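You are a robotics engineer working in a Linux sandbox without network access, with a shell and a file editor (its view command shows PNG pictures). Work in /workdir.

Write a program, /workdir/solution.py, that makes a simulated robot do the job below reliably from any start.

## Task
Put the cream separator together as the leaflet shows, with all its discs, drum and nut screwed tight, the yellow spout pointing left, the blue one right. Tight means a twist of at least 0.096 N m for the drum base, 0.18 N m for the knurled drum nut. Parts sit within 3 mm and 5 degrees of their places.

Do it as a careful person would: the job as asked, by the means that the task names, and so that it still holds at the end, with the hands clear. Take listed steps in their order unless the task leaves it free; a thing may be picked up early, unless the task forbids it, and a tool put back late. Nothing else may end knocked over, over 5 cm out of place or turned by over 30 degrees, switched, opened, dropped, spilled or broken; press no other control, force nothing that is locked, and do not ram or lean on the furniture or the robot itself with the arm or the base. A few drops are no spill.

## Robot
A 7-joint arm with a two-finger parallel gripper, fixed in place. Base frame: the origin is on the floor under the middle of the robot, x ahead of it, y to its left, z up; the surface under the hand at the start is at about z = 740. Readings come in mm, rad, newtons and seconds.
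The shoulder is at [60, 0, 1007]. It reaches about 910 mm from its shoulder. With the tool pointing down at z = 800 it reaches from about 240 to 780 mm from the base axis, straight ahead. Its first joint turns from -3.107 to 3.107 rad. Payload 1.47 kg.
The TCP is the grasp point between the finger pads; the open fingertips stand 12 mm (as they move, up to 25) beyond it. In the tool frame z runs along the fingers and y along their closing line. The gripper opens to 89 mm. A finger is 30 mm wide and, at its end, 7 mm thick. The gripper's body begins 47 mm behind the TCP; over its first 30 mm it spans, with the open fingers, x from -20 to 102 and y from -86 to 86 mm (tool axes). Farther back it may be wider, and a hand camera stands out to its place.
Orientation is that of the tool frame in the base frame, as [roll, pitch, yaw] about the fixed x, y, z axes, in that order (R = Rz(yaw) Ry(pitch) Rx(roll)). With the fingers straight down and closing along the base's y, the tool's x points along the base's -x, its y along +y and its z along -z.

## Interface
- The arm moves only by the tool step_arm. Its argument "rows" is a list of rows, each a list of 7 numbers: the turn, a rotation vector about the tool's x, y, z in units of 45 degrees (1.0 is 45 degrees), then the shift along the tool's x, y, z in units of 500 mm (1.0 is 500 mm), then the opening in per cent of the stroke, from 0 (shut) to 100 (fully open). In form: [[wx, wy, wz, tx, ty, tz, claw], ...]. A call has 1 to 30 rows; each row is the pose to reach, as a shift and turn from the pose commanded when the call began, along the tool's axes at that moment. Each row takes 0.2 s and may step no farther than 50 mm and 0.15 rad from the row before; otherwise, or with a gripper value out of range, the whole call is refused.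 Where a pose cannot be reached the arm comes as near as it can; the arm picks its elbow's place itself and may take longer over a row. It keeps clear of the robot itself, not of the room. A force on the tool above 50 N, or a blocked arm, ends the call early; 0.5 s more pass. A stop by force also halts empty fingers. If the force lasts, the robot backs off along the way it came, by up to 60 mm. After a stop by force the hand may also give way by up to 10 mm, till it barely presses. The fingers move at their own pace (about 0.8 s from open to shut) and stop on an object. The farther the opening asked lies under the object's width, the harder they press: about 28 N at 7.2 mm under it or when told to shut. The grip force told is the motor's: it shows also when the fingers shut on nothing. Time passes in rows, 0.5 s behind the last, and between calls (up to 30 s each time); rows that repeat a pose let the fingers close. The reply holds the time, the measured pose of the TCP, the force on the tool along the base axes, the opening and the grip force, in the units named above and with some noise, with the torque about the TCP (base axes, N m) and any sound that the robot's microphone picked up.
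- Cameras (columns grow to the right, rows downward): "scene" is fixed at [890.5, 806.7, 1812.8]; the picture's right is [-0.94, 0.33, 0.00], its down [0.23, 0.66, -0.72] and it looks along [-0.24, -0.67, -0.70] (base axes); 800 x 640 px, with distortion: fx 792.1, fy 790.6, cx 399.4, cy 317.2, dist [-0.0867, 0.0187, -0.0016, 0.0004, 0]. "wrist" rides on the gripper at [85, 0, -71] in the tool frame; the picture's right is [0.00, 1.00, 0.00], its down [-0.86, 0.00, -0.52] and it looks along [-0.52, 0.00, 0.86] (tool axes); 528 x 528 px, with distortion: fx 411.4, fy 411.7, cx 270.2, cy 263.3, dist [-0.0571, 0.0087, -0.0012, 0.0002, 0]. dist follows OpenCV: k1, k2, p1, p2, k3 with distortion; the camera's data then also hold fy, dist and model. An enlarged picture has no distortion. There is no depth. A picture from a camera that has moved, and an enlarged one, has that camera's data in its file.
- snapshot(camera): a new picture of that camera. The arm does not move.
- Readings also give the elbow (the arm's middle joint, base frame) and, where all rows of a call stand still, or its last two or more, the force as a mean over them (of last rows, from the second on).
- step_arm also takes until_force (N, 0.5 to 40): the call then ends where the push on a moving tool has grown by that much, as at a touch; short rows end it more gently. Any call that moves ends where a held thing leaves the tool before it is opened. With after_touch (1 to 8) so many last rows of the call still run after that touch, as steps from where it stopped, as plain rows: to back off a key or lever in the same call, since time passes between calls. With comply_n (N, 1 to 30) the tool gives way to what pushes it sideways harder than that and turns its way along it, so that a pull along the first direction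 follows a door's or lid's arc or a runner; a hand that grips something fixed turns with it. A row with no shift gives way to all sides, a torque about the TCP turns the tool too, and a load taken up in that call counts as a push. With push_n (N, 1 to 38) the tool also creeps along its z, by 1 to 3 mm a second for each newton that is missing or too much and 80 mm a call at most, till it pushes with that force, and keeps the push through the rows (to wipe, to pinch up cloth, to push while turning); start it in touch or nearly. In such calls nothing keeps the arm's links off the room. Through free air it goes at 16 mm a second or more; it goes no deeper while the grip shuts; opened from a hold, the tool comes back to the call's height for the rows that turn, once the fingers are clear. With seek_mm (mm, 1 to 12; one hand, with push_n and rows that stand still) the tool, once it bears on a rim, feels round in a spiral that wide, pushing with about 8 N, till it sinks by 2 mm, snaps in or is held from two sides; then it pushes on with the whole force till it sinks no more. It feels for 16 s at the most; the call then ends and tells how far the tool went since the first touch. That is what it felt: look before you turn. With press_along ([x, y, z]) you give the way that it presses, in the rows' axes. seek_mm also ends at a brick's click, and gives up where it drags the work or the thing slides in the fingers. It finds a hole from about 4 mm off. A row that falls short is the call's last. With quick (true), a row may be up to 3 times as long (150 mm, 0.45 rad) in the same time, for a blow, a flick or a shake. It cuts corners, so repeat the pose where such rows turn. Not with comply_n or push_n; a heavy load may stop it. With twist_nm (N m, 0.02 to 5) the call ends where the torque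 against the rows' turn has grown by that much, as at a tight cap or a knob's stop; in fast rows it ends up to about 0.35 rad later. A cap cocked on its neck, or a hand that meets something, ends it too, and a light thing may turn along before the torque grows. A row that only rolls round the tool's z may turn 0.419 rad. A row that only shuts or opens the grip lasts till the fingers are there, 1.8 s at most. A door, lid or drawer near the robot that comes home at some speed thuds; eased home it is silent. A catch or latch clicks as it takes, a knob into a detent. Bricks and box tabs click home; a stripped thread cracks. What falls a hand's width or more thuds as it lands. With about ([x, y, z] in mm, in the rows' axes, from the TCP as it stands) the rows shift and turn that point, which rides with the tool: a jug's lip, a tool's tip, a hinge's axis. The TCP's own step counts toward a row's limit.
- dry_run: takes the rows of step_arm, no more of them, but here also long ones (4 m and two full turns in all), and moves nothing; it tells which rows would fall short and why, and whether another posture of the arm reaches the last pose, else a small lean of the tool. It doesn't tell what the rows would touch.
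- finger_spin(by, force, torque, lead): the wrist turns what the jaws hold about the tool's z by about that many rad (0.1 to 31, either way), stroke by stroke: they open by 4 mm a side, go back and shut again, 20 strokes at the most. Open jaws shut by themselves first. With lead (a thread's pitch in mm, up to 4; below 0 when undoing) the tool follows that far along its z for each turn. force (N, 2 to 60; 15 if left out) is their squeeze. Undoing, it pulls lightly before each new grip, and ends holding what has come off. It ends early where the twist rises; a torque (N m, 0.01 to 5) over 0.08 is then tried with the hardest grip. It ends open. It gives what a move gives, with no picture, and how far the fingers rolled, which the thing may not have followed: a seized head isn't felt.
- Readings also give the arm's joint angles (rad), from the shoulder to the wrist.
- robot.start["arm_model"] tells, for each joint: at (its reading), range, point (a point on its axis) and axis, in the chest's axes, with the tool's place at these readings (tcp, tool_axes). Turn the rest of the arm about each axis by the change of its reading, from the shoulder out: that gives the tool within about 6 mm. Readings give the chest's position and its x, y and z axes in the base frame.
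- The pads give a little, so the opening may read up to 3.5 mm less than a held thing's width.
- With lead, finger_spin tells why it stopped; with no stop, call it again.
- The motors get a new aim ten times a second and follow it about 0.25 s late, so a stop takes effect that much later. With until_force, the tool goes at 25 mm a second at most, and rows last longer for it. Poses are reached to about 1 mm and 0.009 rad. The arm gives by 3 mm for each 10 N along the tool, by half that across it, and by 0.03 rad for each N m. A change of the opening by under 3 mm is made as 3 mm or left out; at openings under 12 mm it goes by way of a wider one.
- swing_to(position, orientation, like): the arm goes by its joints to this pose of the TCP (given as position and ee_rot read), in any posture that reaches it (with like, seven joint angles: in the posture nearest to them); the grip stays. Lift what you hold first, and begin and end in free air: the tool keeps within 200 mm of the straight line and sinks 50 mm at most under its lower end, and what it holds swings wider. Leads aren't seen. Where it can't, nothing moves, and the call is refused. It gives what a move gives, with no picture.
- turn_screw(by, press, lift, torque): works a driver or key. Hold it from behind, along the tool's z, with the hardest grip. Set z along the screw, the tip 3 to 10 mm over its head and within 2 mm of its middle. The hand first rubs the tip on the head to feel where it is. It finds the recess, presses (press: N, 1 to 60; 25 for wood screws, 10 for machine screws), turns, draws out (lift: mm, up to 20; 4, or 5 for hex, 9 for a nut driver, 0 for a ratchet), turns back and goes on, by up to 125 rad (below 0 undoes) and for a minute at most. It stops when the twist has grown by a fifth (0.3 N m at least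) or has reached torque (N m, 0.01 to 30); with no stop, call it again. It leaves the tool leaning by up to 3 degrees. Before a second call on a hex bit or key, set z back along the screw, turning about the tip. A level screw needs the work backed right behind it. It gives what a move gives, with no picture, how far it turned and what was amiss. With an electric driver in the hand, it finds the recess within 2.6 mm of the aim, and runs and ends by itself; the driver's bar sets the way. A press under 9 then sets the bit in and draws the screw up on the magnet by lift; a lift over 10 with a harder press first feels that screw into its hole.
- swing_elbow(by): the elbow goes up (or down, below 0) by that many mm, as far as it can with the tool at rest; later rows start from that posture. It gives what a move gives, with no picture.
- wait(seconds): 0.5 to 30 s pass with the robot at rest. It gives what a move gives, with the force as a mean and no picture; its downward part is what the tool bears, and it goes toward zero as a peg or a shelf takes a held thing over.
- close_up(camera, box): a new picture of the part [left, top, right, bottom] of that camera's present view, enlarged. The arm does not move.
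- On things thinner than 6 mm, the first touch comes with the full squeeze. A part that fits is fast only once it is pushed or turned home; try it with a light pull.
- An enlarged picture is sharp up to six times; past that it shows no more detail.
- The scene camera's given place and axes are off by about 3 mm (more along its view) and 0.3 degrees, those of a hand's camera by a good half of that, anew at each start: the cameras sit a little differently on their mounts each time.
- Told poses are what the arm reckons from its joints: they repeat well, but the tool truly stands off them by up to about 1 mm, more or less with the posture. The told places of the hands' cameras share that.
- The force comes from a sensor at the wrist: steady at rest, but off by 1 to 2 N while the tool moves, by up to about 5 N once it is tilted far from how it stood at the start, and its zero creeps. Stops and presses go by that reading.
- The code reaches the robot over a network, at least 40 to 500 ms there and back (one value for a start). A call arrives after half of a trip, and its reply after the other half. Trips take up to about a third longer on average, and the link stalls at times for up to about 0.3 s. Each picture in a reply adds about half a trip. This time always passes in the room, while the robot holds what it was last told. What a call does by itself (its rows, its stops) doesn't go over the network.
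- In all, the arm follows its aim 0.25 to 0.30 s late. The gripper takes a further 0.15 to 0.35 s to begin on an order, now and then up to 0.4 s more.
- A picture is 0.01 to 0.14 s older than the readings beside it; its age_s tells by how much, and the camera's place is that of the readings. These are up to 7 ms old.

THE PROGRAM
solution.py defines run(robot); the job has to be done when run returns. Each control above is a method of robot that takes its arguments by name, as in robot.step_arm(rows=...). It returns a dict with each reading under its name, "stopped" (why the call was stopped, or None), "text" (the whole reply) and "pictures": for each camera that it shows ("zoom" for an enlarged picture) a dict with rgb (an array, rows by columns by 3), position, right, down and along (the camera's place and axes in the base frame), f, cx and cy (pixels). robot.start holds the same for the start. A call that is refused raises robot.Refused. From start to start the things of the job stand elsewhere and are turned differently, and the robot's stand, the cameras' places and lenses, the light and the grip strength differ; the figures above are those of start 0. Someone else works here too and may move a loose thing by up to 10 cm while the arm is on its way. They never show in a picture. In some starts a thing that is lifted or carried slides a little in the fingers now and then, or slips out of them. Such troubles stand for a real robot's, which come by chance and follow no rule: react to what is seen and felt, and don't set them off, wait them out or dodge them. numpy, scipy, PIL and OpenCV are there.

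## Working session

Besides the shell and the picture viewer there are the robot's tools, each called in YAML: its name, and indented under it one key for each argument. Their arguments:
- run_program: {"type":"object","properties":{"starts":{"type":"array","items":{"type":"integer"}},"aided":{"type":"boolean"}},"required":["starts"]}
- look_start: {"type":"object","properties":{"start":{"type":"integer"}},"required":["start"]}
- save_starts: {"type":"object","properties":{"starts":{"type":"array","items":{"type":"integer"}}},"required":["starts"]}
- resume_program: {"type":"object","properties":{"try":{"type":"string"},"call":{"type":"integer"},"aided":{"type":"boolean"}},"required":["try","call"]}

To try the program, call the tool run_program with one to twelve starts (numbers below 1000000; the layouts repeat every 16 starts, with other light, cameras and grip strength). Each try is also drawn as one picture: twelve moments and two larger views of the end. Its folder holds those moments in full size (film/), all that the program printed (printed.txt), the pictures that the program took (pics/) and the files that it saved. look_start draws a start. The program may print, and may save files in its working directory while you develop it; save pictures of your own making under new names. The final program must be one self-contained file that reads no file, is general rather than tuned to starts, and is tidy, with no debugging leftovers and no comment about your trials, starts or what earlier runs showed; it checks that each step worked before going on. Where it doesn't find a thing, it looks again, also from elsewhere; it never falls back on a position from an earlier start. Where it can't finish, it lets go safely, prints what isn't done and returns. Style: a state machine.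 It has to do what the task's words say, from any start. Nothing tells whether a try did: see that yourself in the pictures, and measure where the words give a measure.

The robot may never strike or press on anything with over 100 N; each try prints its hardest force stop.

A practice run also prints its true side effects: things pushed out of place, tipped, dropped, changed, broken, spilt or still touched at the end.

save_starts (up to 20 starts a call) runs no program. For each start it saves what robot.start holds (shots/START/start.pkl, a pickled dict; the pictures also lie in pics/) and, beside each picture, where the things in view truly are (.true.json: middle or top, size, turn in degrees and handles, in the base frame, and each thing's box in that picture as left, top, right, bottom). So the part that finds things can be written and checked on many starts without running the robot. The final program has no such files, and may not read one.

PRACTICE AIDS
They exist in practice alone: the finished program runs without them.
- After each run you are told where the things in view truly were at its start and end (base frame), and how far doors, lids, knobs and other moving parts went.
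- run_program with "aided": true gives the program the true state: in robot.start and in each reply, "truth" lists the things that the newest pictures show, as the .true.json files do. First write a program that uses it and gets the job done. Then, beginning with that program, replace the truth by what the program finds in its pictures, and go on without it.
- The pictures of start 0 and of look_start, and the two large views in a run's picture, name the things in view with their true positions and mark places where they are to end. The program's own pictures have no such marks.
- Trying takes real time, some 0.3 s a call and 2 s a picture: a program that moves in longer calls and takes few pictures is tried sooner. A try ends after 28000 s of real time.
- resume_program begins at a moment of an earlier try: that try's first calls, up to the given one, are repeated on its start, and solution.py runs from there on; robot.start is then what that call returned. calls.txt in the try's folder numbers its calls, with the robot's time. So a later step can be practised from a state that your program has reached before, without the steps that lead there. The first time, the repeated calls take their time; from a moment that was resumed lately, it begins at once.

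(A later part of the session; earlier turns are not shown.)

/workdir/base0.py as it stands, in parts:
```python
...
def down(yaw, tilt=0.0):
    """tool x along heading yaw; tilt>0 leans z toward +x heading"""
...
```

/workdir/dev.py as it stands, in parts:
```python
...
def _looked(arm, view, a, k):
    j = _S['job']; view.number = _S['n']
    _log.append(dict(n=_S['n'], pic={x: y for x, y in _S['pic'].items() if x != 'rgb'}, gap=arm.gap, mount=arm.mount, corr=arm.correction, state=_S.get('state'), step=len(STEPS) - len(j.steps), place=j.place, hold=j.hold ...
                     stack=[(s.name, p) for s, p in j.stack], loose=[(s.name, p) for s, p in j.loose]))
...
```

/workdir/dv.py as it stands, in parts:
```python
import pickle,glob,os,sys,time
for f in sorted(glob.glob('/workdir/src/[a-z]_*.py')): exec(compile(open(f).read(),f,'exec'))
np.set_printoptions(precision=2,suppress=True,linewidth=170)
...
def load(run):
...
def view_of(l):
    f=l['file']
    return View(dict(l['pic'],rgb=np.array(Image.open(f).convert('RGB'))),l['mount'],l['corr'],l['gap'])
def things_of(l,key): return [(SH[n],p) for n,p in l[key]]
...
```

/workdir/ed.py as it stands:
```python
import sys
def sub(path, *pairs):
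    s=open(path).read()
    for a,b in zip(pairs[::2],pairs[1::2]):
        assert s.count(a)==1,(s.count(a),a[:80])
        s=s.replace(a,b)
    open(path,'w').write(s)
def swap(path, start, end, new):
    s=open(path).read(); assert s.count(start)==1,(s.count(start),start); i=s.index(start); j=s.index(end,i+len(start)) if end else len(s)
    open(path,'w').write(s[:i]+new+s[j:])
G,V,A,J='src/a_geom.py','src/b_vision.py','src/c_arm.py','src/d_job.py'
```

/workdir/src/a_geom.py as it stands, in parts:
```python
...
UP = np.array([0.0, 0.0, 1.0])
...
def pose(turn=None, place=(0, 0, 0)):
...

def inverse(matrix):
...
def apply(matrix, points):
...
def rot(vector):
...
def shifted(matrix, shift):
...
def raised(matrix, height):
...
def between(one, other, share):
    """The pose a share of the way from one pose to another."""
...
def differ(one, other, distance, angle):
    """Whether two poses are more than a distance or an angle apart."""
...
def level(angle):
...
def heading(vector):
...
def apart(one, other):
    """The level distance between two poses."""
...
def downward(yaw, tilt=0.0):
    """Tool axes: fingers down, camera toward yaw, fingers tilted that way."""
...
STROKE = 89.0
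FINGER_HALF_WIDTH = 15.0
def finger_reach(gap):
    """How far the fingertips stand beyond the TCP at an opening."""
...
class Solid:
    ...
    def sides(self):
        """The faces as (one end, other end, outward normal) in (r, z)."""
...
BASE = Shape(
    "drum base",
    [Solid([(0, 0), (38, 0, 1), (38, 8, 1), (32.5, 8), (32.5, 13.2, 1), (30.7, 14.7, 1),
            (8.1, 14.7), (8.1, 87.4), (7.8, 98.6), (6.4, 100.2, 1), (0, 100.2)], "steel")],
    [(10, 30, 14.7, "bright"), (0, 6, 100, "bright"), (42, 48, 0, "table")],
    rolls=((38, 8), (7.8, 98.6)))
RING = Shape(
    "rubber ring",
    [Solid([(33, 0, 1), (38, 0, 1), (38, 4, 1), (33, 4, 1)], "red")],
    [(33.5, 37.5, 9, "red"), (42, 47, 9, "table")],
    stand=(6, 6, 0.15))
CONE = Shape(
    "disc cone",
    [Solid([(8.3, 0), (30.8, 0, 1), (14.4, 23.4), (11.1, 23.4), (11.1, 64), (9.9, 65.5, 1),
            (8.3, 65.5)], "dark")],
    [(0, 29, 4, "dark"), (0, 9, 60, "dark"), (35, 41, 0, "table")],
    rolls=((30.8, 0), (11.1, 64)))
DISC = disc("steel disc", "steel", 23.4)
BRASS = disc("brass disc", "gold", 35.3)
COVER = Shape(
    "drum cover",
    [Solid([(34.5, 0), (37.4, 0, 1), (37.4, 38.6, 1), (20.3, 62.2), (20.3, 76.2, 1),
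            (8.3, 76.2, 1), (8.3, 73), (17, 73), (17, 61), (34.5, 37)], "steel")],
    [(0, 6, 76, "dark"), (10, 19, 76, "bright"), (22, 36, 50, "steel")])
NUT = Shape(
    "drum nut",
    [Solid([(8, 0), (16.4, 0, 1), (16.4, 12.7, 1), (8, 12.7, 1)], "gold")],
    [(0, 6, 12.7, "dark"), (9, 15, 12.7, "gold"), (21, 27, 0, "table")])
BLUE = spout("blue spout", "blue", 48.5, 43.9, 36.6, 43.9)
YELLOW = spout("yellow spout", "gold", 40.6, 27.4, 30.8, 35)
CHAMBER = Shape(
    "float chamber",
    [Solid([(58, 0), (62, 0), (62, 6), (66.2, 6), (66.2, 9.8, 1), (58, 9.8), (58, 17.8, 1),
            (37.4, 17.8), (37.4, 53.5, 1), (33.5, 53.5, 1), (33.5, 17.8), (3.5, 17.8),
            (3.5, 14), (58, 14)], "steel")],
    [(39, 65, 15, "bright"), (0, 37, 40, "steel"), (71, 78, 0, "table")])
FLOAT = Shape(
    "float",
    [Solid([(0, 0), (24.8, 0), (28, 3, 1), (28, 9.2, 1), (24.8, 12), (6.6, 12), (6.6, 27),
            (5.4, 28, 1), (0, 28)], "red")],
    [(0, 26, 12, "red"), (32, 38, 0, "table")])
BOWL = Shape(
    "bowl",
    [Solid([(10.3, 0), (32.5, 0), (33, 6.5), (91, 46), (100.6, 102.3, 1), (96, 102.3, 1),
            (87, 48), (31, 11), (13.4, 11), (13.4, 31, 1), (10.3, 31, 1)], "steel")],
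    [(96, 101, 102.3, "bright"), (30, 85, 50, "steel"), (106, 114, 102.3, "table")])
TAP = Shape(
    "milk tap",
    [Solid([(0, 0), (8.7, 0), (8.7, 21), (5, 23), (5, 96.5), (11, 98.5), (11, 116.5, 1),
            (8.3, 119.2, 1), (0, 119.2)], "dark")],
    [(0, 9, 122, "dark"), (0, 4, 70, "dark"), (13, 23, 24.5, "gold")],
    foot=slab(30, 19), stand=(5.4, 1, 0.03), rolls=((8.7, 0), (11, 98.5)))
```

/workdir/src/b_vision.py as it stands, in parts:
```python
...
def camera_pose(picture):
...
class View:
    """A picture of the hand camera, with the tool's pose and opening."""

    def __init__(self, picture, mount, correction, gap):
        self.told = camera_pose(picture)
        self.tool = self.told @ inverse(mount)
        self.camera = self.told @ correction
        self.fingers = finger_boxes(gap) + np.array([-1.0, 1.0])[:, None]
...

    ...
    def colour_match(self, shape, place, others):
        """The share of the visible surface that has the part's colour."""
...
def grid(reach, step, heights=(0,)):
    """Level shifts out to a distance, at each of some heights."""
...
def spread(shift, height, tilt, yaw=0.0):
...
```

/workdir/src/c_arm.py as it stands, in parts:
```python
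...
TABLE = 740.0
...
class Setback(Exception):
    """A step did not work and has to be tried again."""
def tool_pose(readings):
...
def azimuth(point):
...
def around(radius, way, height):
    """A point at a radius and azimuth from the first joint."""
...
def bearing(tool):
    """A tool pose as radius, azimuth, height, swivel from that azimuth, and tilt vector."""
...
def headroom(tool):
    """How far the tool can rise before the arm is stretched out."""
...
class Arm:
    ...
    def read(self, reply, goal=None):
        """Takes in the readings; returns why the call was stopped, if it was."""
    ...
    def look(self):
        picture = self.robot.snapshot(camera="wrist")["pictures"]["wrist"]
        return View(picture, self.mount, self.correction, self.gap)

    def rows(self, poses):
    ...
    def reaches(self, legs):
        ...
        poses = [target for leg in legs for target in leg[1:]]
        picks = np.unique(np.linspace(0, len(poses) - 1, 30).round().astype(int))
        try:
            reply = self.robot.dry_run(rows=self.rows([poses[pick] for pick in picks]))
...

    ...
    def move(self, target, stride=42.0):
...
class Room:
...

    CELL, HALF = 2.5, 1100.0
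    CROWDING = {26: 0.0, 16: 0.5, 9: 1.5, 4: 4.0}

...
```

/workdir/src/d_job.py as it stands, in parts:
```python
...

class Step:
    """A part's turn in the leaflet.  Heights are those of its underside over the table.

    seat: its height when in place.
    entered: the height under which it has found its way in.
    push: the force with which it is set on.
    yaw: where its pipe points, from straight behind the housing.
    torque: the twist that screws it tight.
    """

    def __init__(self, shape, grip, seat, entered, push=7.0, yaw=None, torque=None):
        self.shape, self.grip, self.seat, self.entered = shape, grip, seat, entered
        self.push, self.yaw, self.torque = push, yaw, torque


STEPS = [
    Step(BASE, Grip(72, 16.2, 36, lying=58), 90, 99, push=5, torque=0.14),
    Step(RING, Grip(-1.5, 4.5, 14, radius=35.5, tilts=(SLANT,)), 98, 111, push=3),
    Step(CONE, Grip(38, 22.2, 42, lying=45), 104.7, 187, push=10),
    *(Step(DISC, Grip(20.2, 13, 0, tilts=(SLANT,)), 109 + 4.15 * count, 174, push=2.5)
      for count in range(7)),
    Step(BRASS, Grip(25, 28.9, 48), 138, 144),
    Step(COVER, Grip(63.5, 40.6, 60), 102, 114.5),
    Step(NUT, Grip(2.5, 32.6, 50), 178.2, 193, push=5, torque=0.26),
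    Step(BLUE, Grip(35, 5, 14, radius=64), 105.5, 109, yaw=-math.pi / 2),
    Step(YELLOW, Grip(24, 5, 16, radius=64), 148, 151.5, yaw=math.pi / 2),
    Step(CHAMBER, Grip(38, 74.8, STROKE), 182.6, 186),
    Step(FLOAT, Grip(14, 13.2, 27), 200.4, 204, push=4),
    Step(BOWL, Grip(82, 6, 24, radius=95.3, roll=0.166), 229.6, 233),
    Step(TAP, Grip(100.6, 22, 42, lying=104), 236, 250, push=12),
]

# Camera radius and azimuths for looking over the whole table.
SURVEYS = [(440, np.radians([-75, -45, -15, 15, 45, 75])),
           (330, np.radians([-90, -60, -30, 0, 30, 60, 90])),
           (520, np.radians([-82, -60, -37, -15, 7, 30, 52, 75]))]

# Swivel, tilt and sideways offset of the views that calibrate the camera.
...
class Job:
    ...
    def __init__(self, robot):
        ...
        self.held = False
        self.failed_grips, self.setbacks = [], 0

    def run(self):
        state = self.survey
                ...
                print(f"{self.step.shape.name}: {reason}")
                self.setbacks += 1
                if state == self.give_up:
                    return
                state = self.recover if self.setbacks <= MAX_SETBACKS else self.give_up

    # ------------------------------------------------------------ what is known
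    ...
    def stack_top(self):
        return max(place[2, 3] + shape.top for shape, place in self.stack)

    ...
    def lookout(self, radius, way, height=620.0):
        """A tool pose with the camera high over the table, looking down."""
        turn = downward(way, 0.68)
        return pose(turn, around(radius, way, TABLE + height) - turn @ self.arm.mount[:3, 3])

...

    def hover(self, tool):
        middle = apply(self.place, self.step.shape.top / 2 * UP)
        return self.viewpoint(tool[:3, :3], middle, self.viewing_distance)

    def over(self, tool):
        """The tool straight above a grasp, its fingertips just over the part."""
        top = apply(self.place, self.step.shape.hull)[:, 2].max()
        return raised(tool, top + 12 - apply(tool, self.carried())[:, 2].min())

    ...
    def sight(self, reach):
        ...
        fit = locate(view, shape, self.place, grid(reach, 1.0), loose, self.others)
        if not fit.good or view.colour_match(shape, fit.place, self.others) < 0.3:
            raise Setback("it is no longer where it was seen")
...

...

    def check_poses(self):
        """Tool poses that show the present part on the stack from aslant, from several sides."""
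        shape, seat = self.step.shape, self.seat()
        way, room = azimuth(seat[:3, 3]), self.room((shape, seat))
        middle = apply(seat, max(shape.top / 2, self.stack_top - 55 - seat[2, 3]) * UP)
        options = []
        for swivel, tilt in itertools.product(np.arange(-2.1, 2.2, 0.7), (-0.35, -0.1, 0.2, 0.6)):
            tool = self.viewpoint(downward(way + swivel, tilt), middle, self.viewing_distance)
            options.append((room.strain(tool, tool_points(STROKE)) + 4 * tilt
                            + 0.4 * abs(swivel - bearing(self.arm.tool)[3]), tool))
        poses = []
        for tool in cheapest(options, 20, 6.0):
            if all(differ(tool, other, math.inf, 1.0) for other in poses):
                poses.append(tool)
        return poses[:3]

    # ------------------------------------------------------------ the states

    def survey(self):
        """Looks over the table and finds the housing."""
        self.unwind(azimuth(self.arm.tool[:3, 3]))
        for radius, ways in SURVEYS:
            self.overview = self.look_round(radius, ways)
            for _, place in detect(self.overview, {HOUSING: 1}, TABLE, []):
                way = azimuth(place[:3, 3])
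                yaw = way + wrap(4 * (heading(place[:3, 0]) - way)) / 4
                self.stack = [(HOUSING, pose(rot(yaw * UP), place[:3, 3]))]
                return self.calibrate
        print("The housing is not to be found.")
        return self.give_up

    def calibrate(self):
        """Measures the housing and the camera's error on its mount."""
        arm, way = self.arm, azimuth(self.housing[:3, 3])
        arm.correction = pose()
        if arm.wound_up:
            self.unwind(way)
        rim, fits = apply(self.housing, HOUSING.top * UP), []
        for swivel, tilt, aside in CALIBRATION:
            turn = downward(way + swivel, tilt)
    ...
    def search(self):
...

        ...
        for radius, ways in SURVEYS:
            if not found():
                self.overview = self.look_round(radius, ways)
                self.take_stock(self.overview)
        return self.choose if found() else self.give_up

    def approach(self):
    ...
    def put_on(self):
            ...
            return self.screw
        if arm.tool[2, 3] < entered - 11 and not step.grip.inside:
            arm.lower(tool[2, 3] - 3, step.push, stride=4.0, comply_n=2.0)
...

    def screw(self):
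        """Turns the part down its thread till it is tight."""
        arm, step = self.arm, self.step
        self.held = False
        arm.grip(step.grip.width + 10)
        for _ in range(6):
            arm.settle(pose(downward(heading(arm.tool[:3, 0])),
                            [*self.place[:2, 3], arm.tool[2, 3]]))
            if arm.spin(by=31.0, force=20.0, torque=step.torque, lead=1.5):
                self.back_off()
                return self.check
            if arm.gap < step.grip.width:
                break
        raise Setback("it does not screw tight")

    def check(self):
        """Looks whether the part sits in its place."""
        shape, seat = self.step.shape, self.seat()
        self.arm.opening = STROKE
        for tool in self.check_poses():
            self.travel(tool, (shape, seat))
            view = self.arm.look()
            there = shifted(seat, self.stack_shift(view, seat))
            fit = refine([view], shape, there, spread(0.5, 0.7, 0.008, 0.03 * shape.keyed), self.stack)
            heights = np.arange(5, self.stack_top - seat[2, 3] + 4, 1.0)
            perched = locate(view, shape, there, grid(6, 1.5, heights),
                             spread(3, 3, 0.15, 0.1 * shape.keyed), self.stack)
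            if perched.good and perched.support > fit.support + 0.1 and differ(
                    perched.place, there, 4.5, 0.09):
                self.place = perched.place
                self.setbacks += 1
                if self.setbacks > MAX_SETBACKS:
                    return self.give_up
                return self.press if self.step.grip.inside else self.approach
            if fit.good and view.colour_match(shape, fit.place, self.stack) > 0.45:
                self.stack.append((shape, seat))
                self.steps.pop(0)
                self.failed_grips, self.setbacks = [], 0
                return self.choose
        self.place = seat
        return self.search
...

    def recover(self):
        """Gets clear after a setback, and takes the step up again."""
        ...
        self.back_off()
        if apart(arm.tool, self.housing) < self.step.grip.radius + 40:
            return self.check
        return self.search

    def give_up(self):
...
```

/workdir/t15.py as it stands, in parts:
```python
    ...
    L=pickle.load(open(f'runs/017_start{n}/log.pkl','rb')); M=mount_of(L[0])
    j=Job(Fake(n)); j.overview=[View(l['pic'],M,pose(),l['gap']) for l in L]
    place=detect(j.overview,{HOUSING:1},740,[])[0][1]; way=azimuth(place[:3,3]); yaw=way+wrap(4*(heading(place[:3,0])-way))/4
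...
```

```bash
cd /workdir
cat > /tmp/e.py <<'EOF'
import sys; sys.path.insert(0,'/workdir')
from ed import *
sub(G,'[(33, 0, 1), (38, 0, 1), (38, 4, 1), (33, 4, 1)]','[(32.7, 0, 1), (37.5, 0, 1), (37.5, 4, 1), (32.7, 4, 1)]',
 '(8.1, 14.7), (8.1, 87.4), (7.8, 98.6), (6.4, 100.2, 1), (0, 100.2)], "steel")],','(8.1, 14.7), (8.1, 87.4, 1), (7.8, 98.6), (6.4, 100.2, 1), (0, 100.2)], "steel")],')
sub(V,'''    def __init__(self, picture, mount, correction, gap):
        self.told = camera_pose(picture)
        self.tool = self.told @ inverse(mount)
''','''    def __init__(self, picture, tool, mount, correction, gap):
        self.tool = tool
        self.told = tool @ mount
''')
sub(A,'''        picture = self.robot.snapshot(camera="wrist")["pictures"]["wrist"]
        return View(picture, self.mount, self.correction, self.gap)
''','''        reply = self.robot.snapshot(camera="wrist")
        self.tool, self.gap = tool_pose(reply), reply["finger_gap"]
        return View(reply["pictures"]["wrist"], self.tool, self.mount, self.correction, self.gap)
''',
'''        picks = np.unique(np.linspace(0, len(poses) - 1, 30).round().astype(int))
''','''        ends = np.cumsum([len(leg) - 1 for leg in legs]) - 1
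        picks = np.union1d(np.linspace(0, ends[-1], 30 - len(ends)).astype(int), ends)
''',
'CROWDING = {26: 0.0, 16: 0.5, 9: 1.5, 4: 4.0}','CROWDING = {26: 0.0, 16: 0.5, 9: 1.5, 4: 4.0, 1: 9.0}')
swap(J,'class Step:','# Camera radius and azimuths',
'''class Step:
    """A part's turn in the leaflet.  Heights are those of its underside over the table.

    seat: its height when in place.
    entered: the height under which it has found its way in.
    push: the force with which it is set on.
    yaw: where its pipe points, from straight behind the housing.
    torque: the twist that screws it tight.
    slides: whether it has to slide the last of its way alone.
    play: how far off the axis it may sit, if that has to be checked from above.
    """

    def __init__(self, shape, grip, seat, entered, push=7.0, yaw=None, torque=None,
                 slides=False, play=None):
        self.shape, self.grip, self.seat, self.entered = shape, grip, seat, entered
        self.push, self.yaw, self.torque, self.slides, self.play = push, yaw, torque, slides, play


STEPS = [
    Step(BASE, Grip(72, 16.2, 36, lying=58), 90, 99, push=5, torque=0.14),
    Step(RING, Grip(-1.5, 4.5, 14, radius=35.2, tilts=(SLANT,)), 98, 111, push=3,
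         slides=True, play=1.4),
    Step(CONE, Grip(38, 22.2, 42, lying=45), 104.7, 187, push=10),
    *(Step(DISC, Grip(20.2, 13, 0, tilts=(SLANT,)), 109 + 4.15 * count, 174, push=2.5,
           slides=True) for count in range(7)),
    Step(BRASS, Grip(25, 28.9, 48), 138, 144),
    Step(COVER, Grip(63.5, 40.6, 60), 102, 115),
    Step(NUT, Grip(2.5, 32.6, 50), 178.2, 193, push=5, torque=0.26),
    Step(BLUE, Grip(35, 5, 14, radius=64), 105.3, 108.5, yaw=-math.pi / 2),
    Step(YELLOW, Grip(24, 5, 16, radius=64), 146.6, 150, yaw=math.pi / 2),
    Step(CHAMBER, Grip(38, 74.8, STROKE), 181, 184.5),
    Step(FLOAT, Grip(14, 13.2, 24), 198.7, 203, push=3, play=2.0),
    Step(BOWL, Grip(82, 6, 24, radius=95.3, roll=0.166), 227.9, 231.5),
    Step(TAP, Grip(100.6, 22, 42, lying=104), 236.4, 250, push=8),
]

''')
swap(J,'    def hover(self','    def over(self',
'''    def hover(self, tool):
        """A pose from which to view the part before a grasp, as far off as the arm reaches."""
        middle = apply(self.place, self.step.shape.top / 2 * UP)
        near, far = self.over(tool), self.viewpoint(tool[:3, :3], middle, self.viewing_distance)
        poses = (between(near, far, share) for share in np.arange(1, 0, -0.1))
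        return next((hover for hover in poses if headroom(hover) > 15), near)

''')
sub(J,'''        turn = downward(way, 0.68)
        return pose(turn, around(radius, way, TABLE + height) - turn @ self.arm.mount[:3, 3])''',
'''        turn, height = downward(way, 0.68), max(TABLE + height, self.stack_top + 190)
        return pose(turn, around(radius, way, height) - turn @ self.arm.mount[:3, 3])''',
'return max(place[2, 3] + shape.top for shape, place in self.stack)','return max((place[2, 3] + shape.top for shape, place in self.stack), default=TABLE)',
'''        if not fit.good or view.colour_match(shape, fit.place, self.others) < 0.3:''','''        if fit.support < 0.4 or view.colour_match(shape, fit.place, self.others) < 0.3:''',
'''        if arm.tool[2, 3] < entered - 11 and not step.grip.inside:''','''        if arm.tool[2, 3] > tool[2, 3] + 2 and not step.slides:''',
'''        return self.choose if found() else self.give_up
''','''        if not found():
            self.place = self.seat()
            raise Setback("it is not on the table")
        return self.choose
''',
'''        if apart(arm.tool, self.housing) < self.step.grip.radius + 40:
            return self.check
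        return self.search
''','''        on_stack = self.place is not None and apart(self.place, self.housing) < 30
        return self.check if on_stack else self.search
''',
'''                self.setbacks += 1
                if state == self.give_up:
                    return
                state = self.recover if self.setbacks <= MAX_SETBACKS else self.give_up
''','''                self.setbacks += 1
                state = None if state == self.give_up else self.recover
            if self.setbacks > MAX_SETBACKS:
                state, self.setbacks = self.give_up, 0
''')
swap(J,'    def check_poses(self','    # ------------------------------------------------------------ the states',
'''    def check_poses(self):
        """Tool poses that show the present part on the stack from several sides."""
        shape, seat = self.step.shape, self.seat()
        way, room = azimuth(seat[:3, 3]), self.room((shape, seat))
        middle = apply(seat, max(shape.top / 2, self.stack_top - 55 - seat[2, 3]) * UP)
        best_tilt, options = 0.35 if self.step.play else -0.35, []
        for swivel, tilt in itertools.product(np.arange(-2.1, 2.2, 0.7), (-0.35, 0, 0.35, 0.7)):
            tool = self.viewpoint(downward(way + swivel, tilt), middle, self.viewing_distance)
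            options.append((room.strain(tool, tool_points(STROKE)) + 4 * abs(tilt - best_tilt)
                            + 0.4 * abs(swivel - bearing(self.arm.tool)[3]), tool))
        poses = []
        for tool in cheapest(options, 20, 7.5):
            if all(differ(tool, other, math.inf, 1.0) for other in poses):
                poses.append(tool)
        return poses[:3]

    def sight_seated(self, view):
        """What a view shows on the stack: how many of the coming steps are done, and
        else the pose of the present part if it sits amiss."""
        step, shape = self.step, self.step.shape
        shift = self.stack_shift(view, self.seat())
        seat = shifted(self.seat(), shift)
        fits = [locate(view, shape, raised(seat, alike.seat - step.seat), grid(1.5, 0.5),
                       spread(0.6, 0.4, 0.006, 0.03 * shape.keyed), self.stack)
                for alike in self.steps if alike.shape is shape]
        seated = max(fits, key=lambda fit: fit.support - 0.1 * (fit is not fits[0]))
        heights = [1.0] if step.play else np.arange(3, self.stack_top - seat[2, 3] + 4, 1.0)
        amiss = locate(view, shape, seat, grid(7, 1.0, heights),
                       spread(3, 3, 0.15, 0.1 * shape.keyed), self.stack)
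        best = seated
        if amiss.support > seated.support + 0.12 and differ(amiss.place, seated.place, 2.5, 0.07):
            best = amiss
        if best.support < 0.6 or view.colour_match(*best.thing, self.stack) < 0.45:
            return 0, None
        if best is seated and apart(seated.place, seat) < (step.play or 2.6):
            return fits.index(seated) + 1, None
        return 0, shifted(best.place, -shift)

''')
swap(J,'    def screw(self','    def recover(self',
'''    def screw(self):
        """Turns the part down its thread till it is tight."""
        arm, step, grip = self.arm, self.step, self.step.grip
        self.held = False
        arm.grip(grip.width + 10)
        if differ(arm.tool, pose(arm.tool[:3, :3], self.place[:3, 3]), grip.height + 50, math.inf):
            self.travel(pose(downward(azimuth(self.place[:3, 3])),
                             self.place[:3, 3] + (grip.height + grip.reach) * UP))
        for _ in range(6):
            arm.settle(pose(downward(heading(arm.tool[:3, 0])),
                            [*self.place[:2, 3], arm.tool[2, 3]]))
            if arm.spin(by=31.0, force=20.0, torque=step.torque, lead=1.5):
                self.back_off()
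                return self.check
            if arm.gap < grip.width:
                break
        raise Setback("it does not screw tight")

    def check(self):
        """Looks whether the part sits in its place, and picks a remedy if it does not."""
        shape, amiss = self.step.shape, None
        self.arm.opening, self.place = STROKE, self.seat()
        for tool in self.check_poses():
            self.travel(tool, (shape, self.place))
            done, seen = self.sight_seated(self.arm.look())
            for _ in range(done):
                self.stack.append((shape, self.seat()))
                self.steps.pop(0)
            if done:
                self.failed_grips, self.setbacks, self.presses = [], 0, 0
                return self.choose
            if seen is not None:
                amiss, confirmed = seen, amiss is not None
                if confirmed:
                    break
        print(f"{shape.name}: it does not sit in its place")
        self.setbacks += 1
        if shape is DISC and self.presses < 2:
            return self.press
        if amiss is None or shape is DISC:
            self.presses = 0
            return self.search
        self.place = amiss
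        return self.nudge if shape is RING else self.screw if self.step.torque else self.approach

    def press(self):
        """Levels a disc that hangs askew on the cone's top, so that it slides down."""
        arm = self.arm
        arm.opening = 36.0
        yaw = azimuth(self.housing[:3, 3]) + self.presses * math.pi / 2
        self.presses += 1
        tool = pose(downward(yaw), [*self.housing[:2, 3], self.stack_top + 8 + finger_reach(36)])
        self.travel(tool)
        arm.lower(tool[2, 3] - 50, 4.0, stride=3.0)
        arm.move(tool, 20.0)
        return self.check

    def nudge(self):
        """Pushes in the side of the ring that juts out, so that the other drops off the boss."""
        arm, seat, room = self.arm, self.seat(), self.room()
        arm.opening = 0.0
        out = level(heading(self.place[:3, 3] - seat[:3, 3]))
        stroke = apart(self.place, seat) + 8
        start = seat[:3, 3] + (RING.radius + stroke) * out + UP
        options = []
        for yaw, tilt in itertools.product(np.arange(-0.9, 1, 0.3), (SLANT, -SLANT)):
            turn = downward(heading(-tilt * out) + yaw, tilt)
            corner = [-math.copysign(FINGER_HALF_WIDTH, tilt), 0, finger_reach(0)]
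            tool = pose(turn, start - turn @ corner)
            options.append((room.strain(raised(tool, 4), tool_points(0)) + 2 * abs(yaw), tool))
        for tool in cheapest(options, 1):
            self.travel(raised(tool, 20))
            if not arm.lower(tool[2, 3], 3.0):
                arm.step([shifted(tool, -stroke * share * out) for share in np.linspace(0.1, 1, 10)],
                         until_force=3.0)
                arm.move(tool)
            arm.rise(45)
        return self.check

''')
sub(J,'self.failed_grips, self.setbacks = [], 0\n\n    def run','self.failed_grips, self.setbacks, self.presses = [], 0, 0\n\n    def run')
sub('dv.py',"l['mount'],l['corr'],l['gap'])","l.get('tool',camera_pose(l['pic'])@inverse(l['mount'])),l['mount'],l['corr'],l['gap'])")
sub('dev.py',"gap=arm.gap, mount","gap=arm.gap, tool=arm.tool, mount")
for f in ('t15.py','t19.py'): sub(f,"View(l['pic'],M,pose(),l['gap'])","View(l['pic'],camera_pose(l['pic'])@inverse(M),M,pose(),l['gap'])")
EOF
python3 /tmp/e.py; cat > t18.py <<'EOF'
# python3 t18.py run ... : replays the check pictures
exec(open('t17.py').read())
_loc=locate; F=[]
def locate(*a):
    f=_loc(*a); F.append(f); return f
for run in sys.argv[1:]:
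    L=load(run)
    for n,l in L.items():
        if l['state']!='check': continue
        j=Job.__new__(Job); j.stack=[(s,p if k==0 else l['stack'][0][1]@pose(rot((STEPS[k-1].yaw or 0)*UP),STEPS[k-1].seat*UP)) for k,(s,p) in enumerate(things_of(l,'stack'))]; j.steps=STEPS[l['step']:]; view=view_of(l); o=[]
        for k in (0,1):
            if not j.steps: break
            F.clear(); done,am=j.sight_seated(view); seat=j.seat(); b=max(F[:-1],key=lambda f:f.support)
            o.append('%s %d%s s%.2f/%.2f/%.2f c%.1f e%.1f'%(j.step.shape.name[-7:],done,'' if am is None else ' AMISS%s'%np.round(am[:3,3]-seat[:3,3]),F[0].support,b.support,F[-1].support,view.colour_match(*F[0].thing,j.stack),apart(F[0].place,shifted(seat,j.stack_shift(view,seat)))))
            j.stack.append((j.step.shape,seat)); j.steps=j.steps[1:]
        print(run[-1],n,'  | '.join(o))
EOF
(python3 t18.py 021_start5 > /tmp/p0.txt 2>&1 & python3 t18.py 021_start0 021_start1 > /tmp/p1.txt 2>&1; wait); cat /tmp/p0.txt; cut -d'|' -f1 /tmp/p1.txt | paste - - | head -24
```

```text
5 76 um base 1 s0.80/0.80/0.80 c1.0 e0.1  | er ring 0 s0.73/0.73/0.74 c0.0 e1.8
5 102 er ring 1 s0.92/0.92/0.92 c0.9 e0.7  | sc cone 0 s0.50/0.50/0.62 c0.0 e0.5
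5 129 sc cone 0 s0.88/0.88/0.76 c0.2 e0.9  | el disc 1 s0.76/0.76/0.77 c0.9 e1.8
5 132 sc cone 1 s0.85/0.85/0.80 c0.7 e0.7  | el disc 0 s0.84/0.84/0.88 c0.4 e1.5
5 158 el disc 1 s0.91/0.91/0.91 c1.0 e0.3  | el disc 1 s0.91/0.91/0.86 c1.0 e1.9
5 185 el disc 1 s0.81/0.83/0.80 c1.0 e0.5  | el disc 1 s0.82/0.82/0.80 c1.0 e2.3
5 210 el disc 1 s0.81/0.81/0.81 c1.0 e0.2  | el disc 1 s0.81/0.81/0.69 c1.0 e2.2
5 236 el disc 1 s0.80/0.80/0.80 c1.0 e0.5  | el disc 1 s0.79/0.79/0.66 c1.0 e1.8
5 263 el disc 1 s0.84/0.84/0.84 c1.0 e0.2  | el disc 1 s0.84/0.84/0.84 c1.0 e2.0
5 289 el disc 1 s0.81/0.81/0.81 c1.0 e0.2  | el disc 1 s0.79/0.79/0.62 c1.0 e2.0
5 314 el disc 1 s0.76/0.76/0.77 c1.0 e0.5  | ss disc 0 s0.39/0.39/0.21 c0.0 e2.2
5 342 ss disc 1 s0.87/0.87/0.87 c1.0 e0.9  | m cover 0 s0.34/0.34/0.38 c0.3 e2.0
5 367 m cover 1 s0.91/0.91/0.92 c1.0 e1.0  | rum nut 0 s0.21/0.21/0.39 c0.0 e2.6
5 399 rum nut 1 s0.89/0.89/0.90 c0.9 e0.6  | e spout 0 s0.24/0.24/0.23 c0.0 e1.7
5 425 e spout 1 s0.87/0.87/0.63 c0.9 e1.2  | w spout 0 s0.22/0.22/0.24 c0.0 e1.6
5 452 w spout 1 s0.89/0.89/0.89 c1.0 e0.2  | chamber 0 s0.24/0.24/0.24 c0.0 e1.5
5 478 chamber 1 s0.78/0.78/0.78 c0.9 e0.7  | float 0 s0.31/0.31/0.34 c0.0 e1.8
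5 487 chamber 1 s0.78/0.78/0.78 c0.9 e0.7  | float 0 s0.36/0.36/0.37 c0.0 e2.2
5 514 float 0 AMISS[ 2. -1. -0.] s0.90/0.90/0.90 c1.0 e2.3  | bowl 0 s0.13/0.13/0.20 c0.6 e1.4
5 517 float 0 AMISS[ 2. -2. -0.] s0.82/0.82/0.84 c0.9 e2.6  | bowl 0 s0.26/0.26/0.20 c0.2 e1.1
5 533 bowl 0 s0.21/0.21/0.20 c0.3 e1.5  | ilk tap 0 s0.08/0.08/0.23 c0.0 e1.5
5 537 bowl 0 s0.17/0.17/0.21 c0.4 e1.8  | ilk tap 0 s0.22/0.22/0.28 c0.0 e2.0
5 540 bowl 0 s0.18/0.18/0.21 c0.3 e1.1  | ilk tap 0 s0.27/0.27/0.19 c0.2 e1.7
5 610 bowl 1 s0.80/0.80/0.80 c0.9 e0.6  | ilk tap 0 s0.18/0.18/0.13 c0.3 e1.7
5 614 bowl 1 s0.79/0.79/0.73 c0.8 e0.7  | ilk tap 0 s0.17/0.17/0.24 c0.3 e1.8
5 642 ilk tap 1 s0.83/0.83/0.87 c0.8 e1.3
0 129 um base 1 s0.82/0.82/0.82 c1.0 e0.3  	0 176 er ring 0 AMISS[0. 2. 4.] s0.69/0.69/0.92 c0.9 e2.0  
0 181 er ring 0 AMISS[-0.  2.  4.] s0.60/0.60/0.94 c0.8 e1.8  	0 186 er ring 0 AMISS[0. 2. 4.] s0.59/0.59/0.94 c0.8 e1.5  
0 191 er ring 0 AMISS[-0.  2.  4.] s0.58/0.58/0.94 c0.9 e1.5  	0 220 sc cone 1 s0.88/0.88/0.78 c0.9 e0.1  
0 245 el disc 0 s0.40/0.40/0.48 c0.2 e2.0  	0 248 el disc 0 s0.39/0.39/0.41 c0.3 e2.0  
0 252 el disc 0 s0.39/0.39/0.44 c0.6 e1.5  	0 280 el disc 2 s0.73/0.84/0.84 c1.0 e1.8  
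0 288 el disc 3 s0.47/0.80/0.81 c1.0 e0.6  	0 297 el disc 1 s0.73/0.83/0.84 c1.0 e1.7  
0 305 el disc 2 s0.73/0.85/0.84 c1.0 e1.8  	0 313 el disc 0 AMISS[ 3. -0.  7.] s0.36/0.83/0.87 c1.0 e1.2  
0 321 el disc 3 s0.72/0.85/0.83 c1.0 e1.8  	0 329 el disc 3 s0.40/0.84/0.83 c1.0 e1.0  
0 337 el disc 1 s0.75/0.83/0.85 c1.0 e2.0  	0 345 el disc 0 AMISS[ 3. -0.  7.] s0.45/0.83/0.85 c1.0 e0.6  
1 87 um base 1 s0.86/0.86/0.86 c1.0 e0.2  	1 112 er ring 0 AMISS[-0.  2.  0.] s0.73/0.73/0.84 c0.9 e1.9  
1 142 sc cone 1 s0.84/0.84/0.80 c0.9 e0.4  	1 168 el disc 0 s0.45/0.45/0.49 c0.3 e2.0  
1 171 el disc 0 s0.40/0.40/0.43 c0.3 e1.9  	1 175 el disc 0 s0.43/0.43/0.49 c0.6 e1.6  
1 203 el disc 0 s0.44/0.44/0.51 c0.3 e1.9  	1 206 el disc 0 s0.42/0.42/0.44 c0.3 e1.9  
1 210 el disc 0 s0.41/0.41/0.45 c0.6 e1.6  	1 238 el disc 0 s0.43/0.43/0.49 c0.3 e1.7  
1 241 el disc 0 s0.40/0.40/0.47 c0.3 e2.0  	1 244 el disc 0 s0.43/0.43/0.46 c0.6 e1.5  
1 276 el disc 5 s0.37/0.81/0.82 c1.0 e0.9  	1 284 el disc 4 s0.38/0.87/0.87 c1.0 e1.8  
1 292 el disc 4 s0.34/0.84/0.84 c1.0 e0.8  	1 300 el disc 5 s0.38/0.87/0.86 c1.0 e1.8  
1 308 el disc 4 s0.35/0.85/0.85 c1.0 e0.8  	1 316 el disc 5 s0.36/0.81/0.82 c1.0 e0.2  
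1 324 el disc 4 s0.30/0.84/0.84 c1.0 e1.6  	1 332 el disc 4 s0.33/0.83/0.83 c1.0 e0.7  
1 340 el disc 4 s0.33/0.83/0.83 c1.0 e1.6  	
```

```bash
cd /workdir && ls && wc -l src/*.py && cat build.sh
```

```text
__pycache__
base0.py
base1.py
build.sh
dev.py
dv.py
e1.py
e10.py
e11.py
e12.py
e2.py
e3.py
e4.py
e5.py
e6.py
e7.py
e8.py
e9.py
ed.py
l.sh
mont.py
o.sh
pics
runs
shots
solution.py
src
start0
sv.py
t1.py
t10.py
t11.py
t12.py
t13.py
t14.py
t15.py
t16.py
t17.py
t18.py
t19.py
t2.py
t20.py
t21.py
t3.py
t4.py
t5.py
t6.py
t7.py
t8.py
t9.py
v
  362 src/a_geom.py
  351 src/b_vision.py
  335 src/c_arm.py
  697 src/d_job.py
 1745 total
#!/bin/sh
# sh build.sh            -> final build ; sh build.sh dev [STOP_AT] -> with spy
cat src/[a-z]_*.py > solution.py
if [ "$1" = dev ]; then
  echo "STOP_AT = ${2:-99}" >> solution.py
  echo "STATES = '$(sed -n '/-- the states/,$p' src/d_job.py | grep -o '^    def [a-z_]*(self)' | sed 's/    def //; s/(self)//' | tr '\n' ' ')'" >> solution.py
  cat dev.py >> solution.py
fi
python3 -m py_compile solution.py
```

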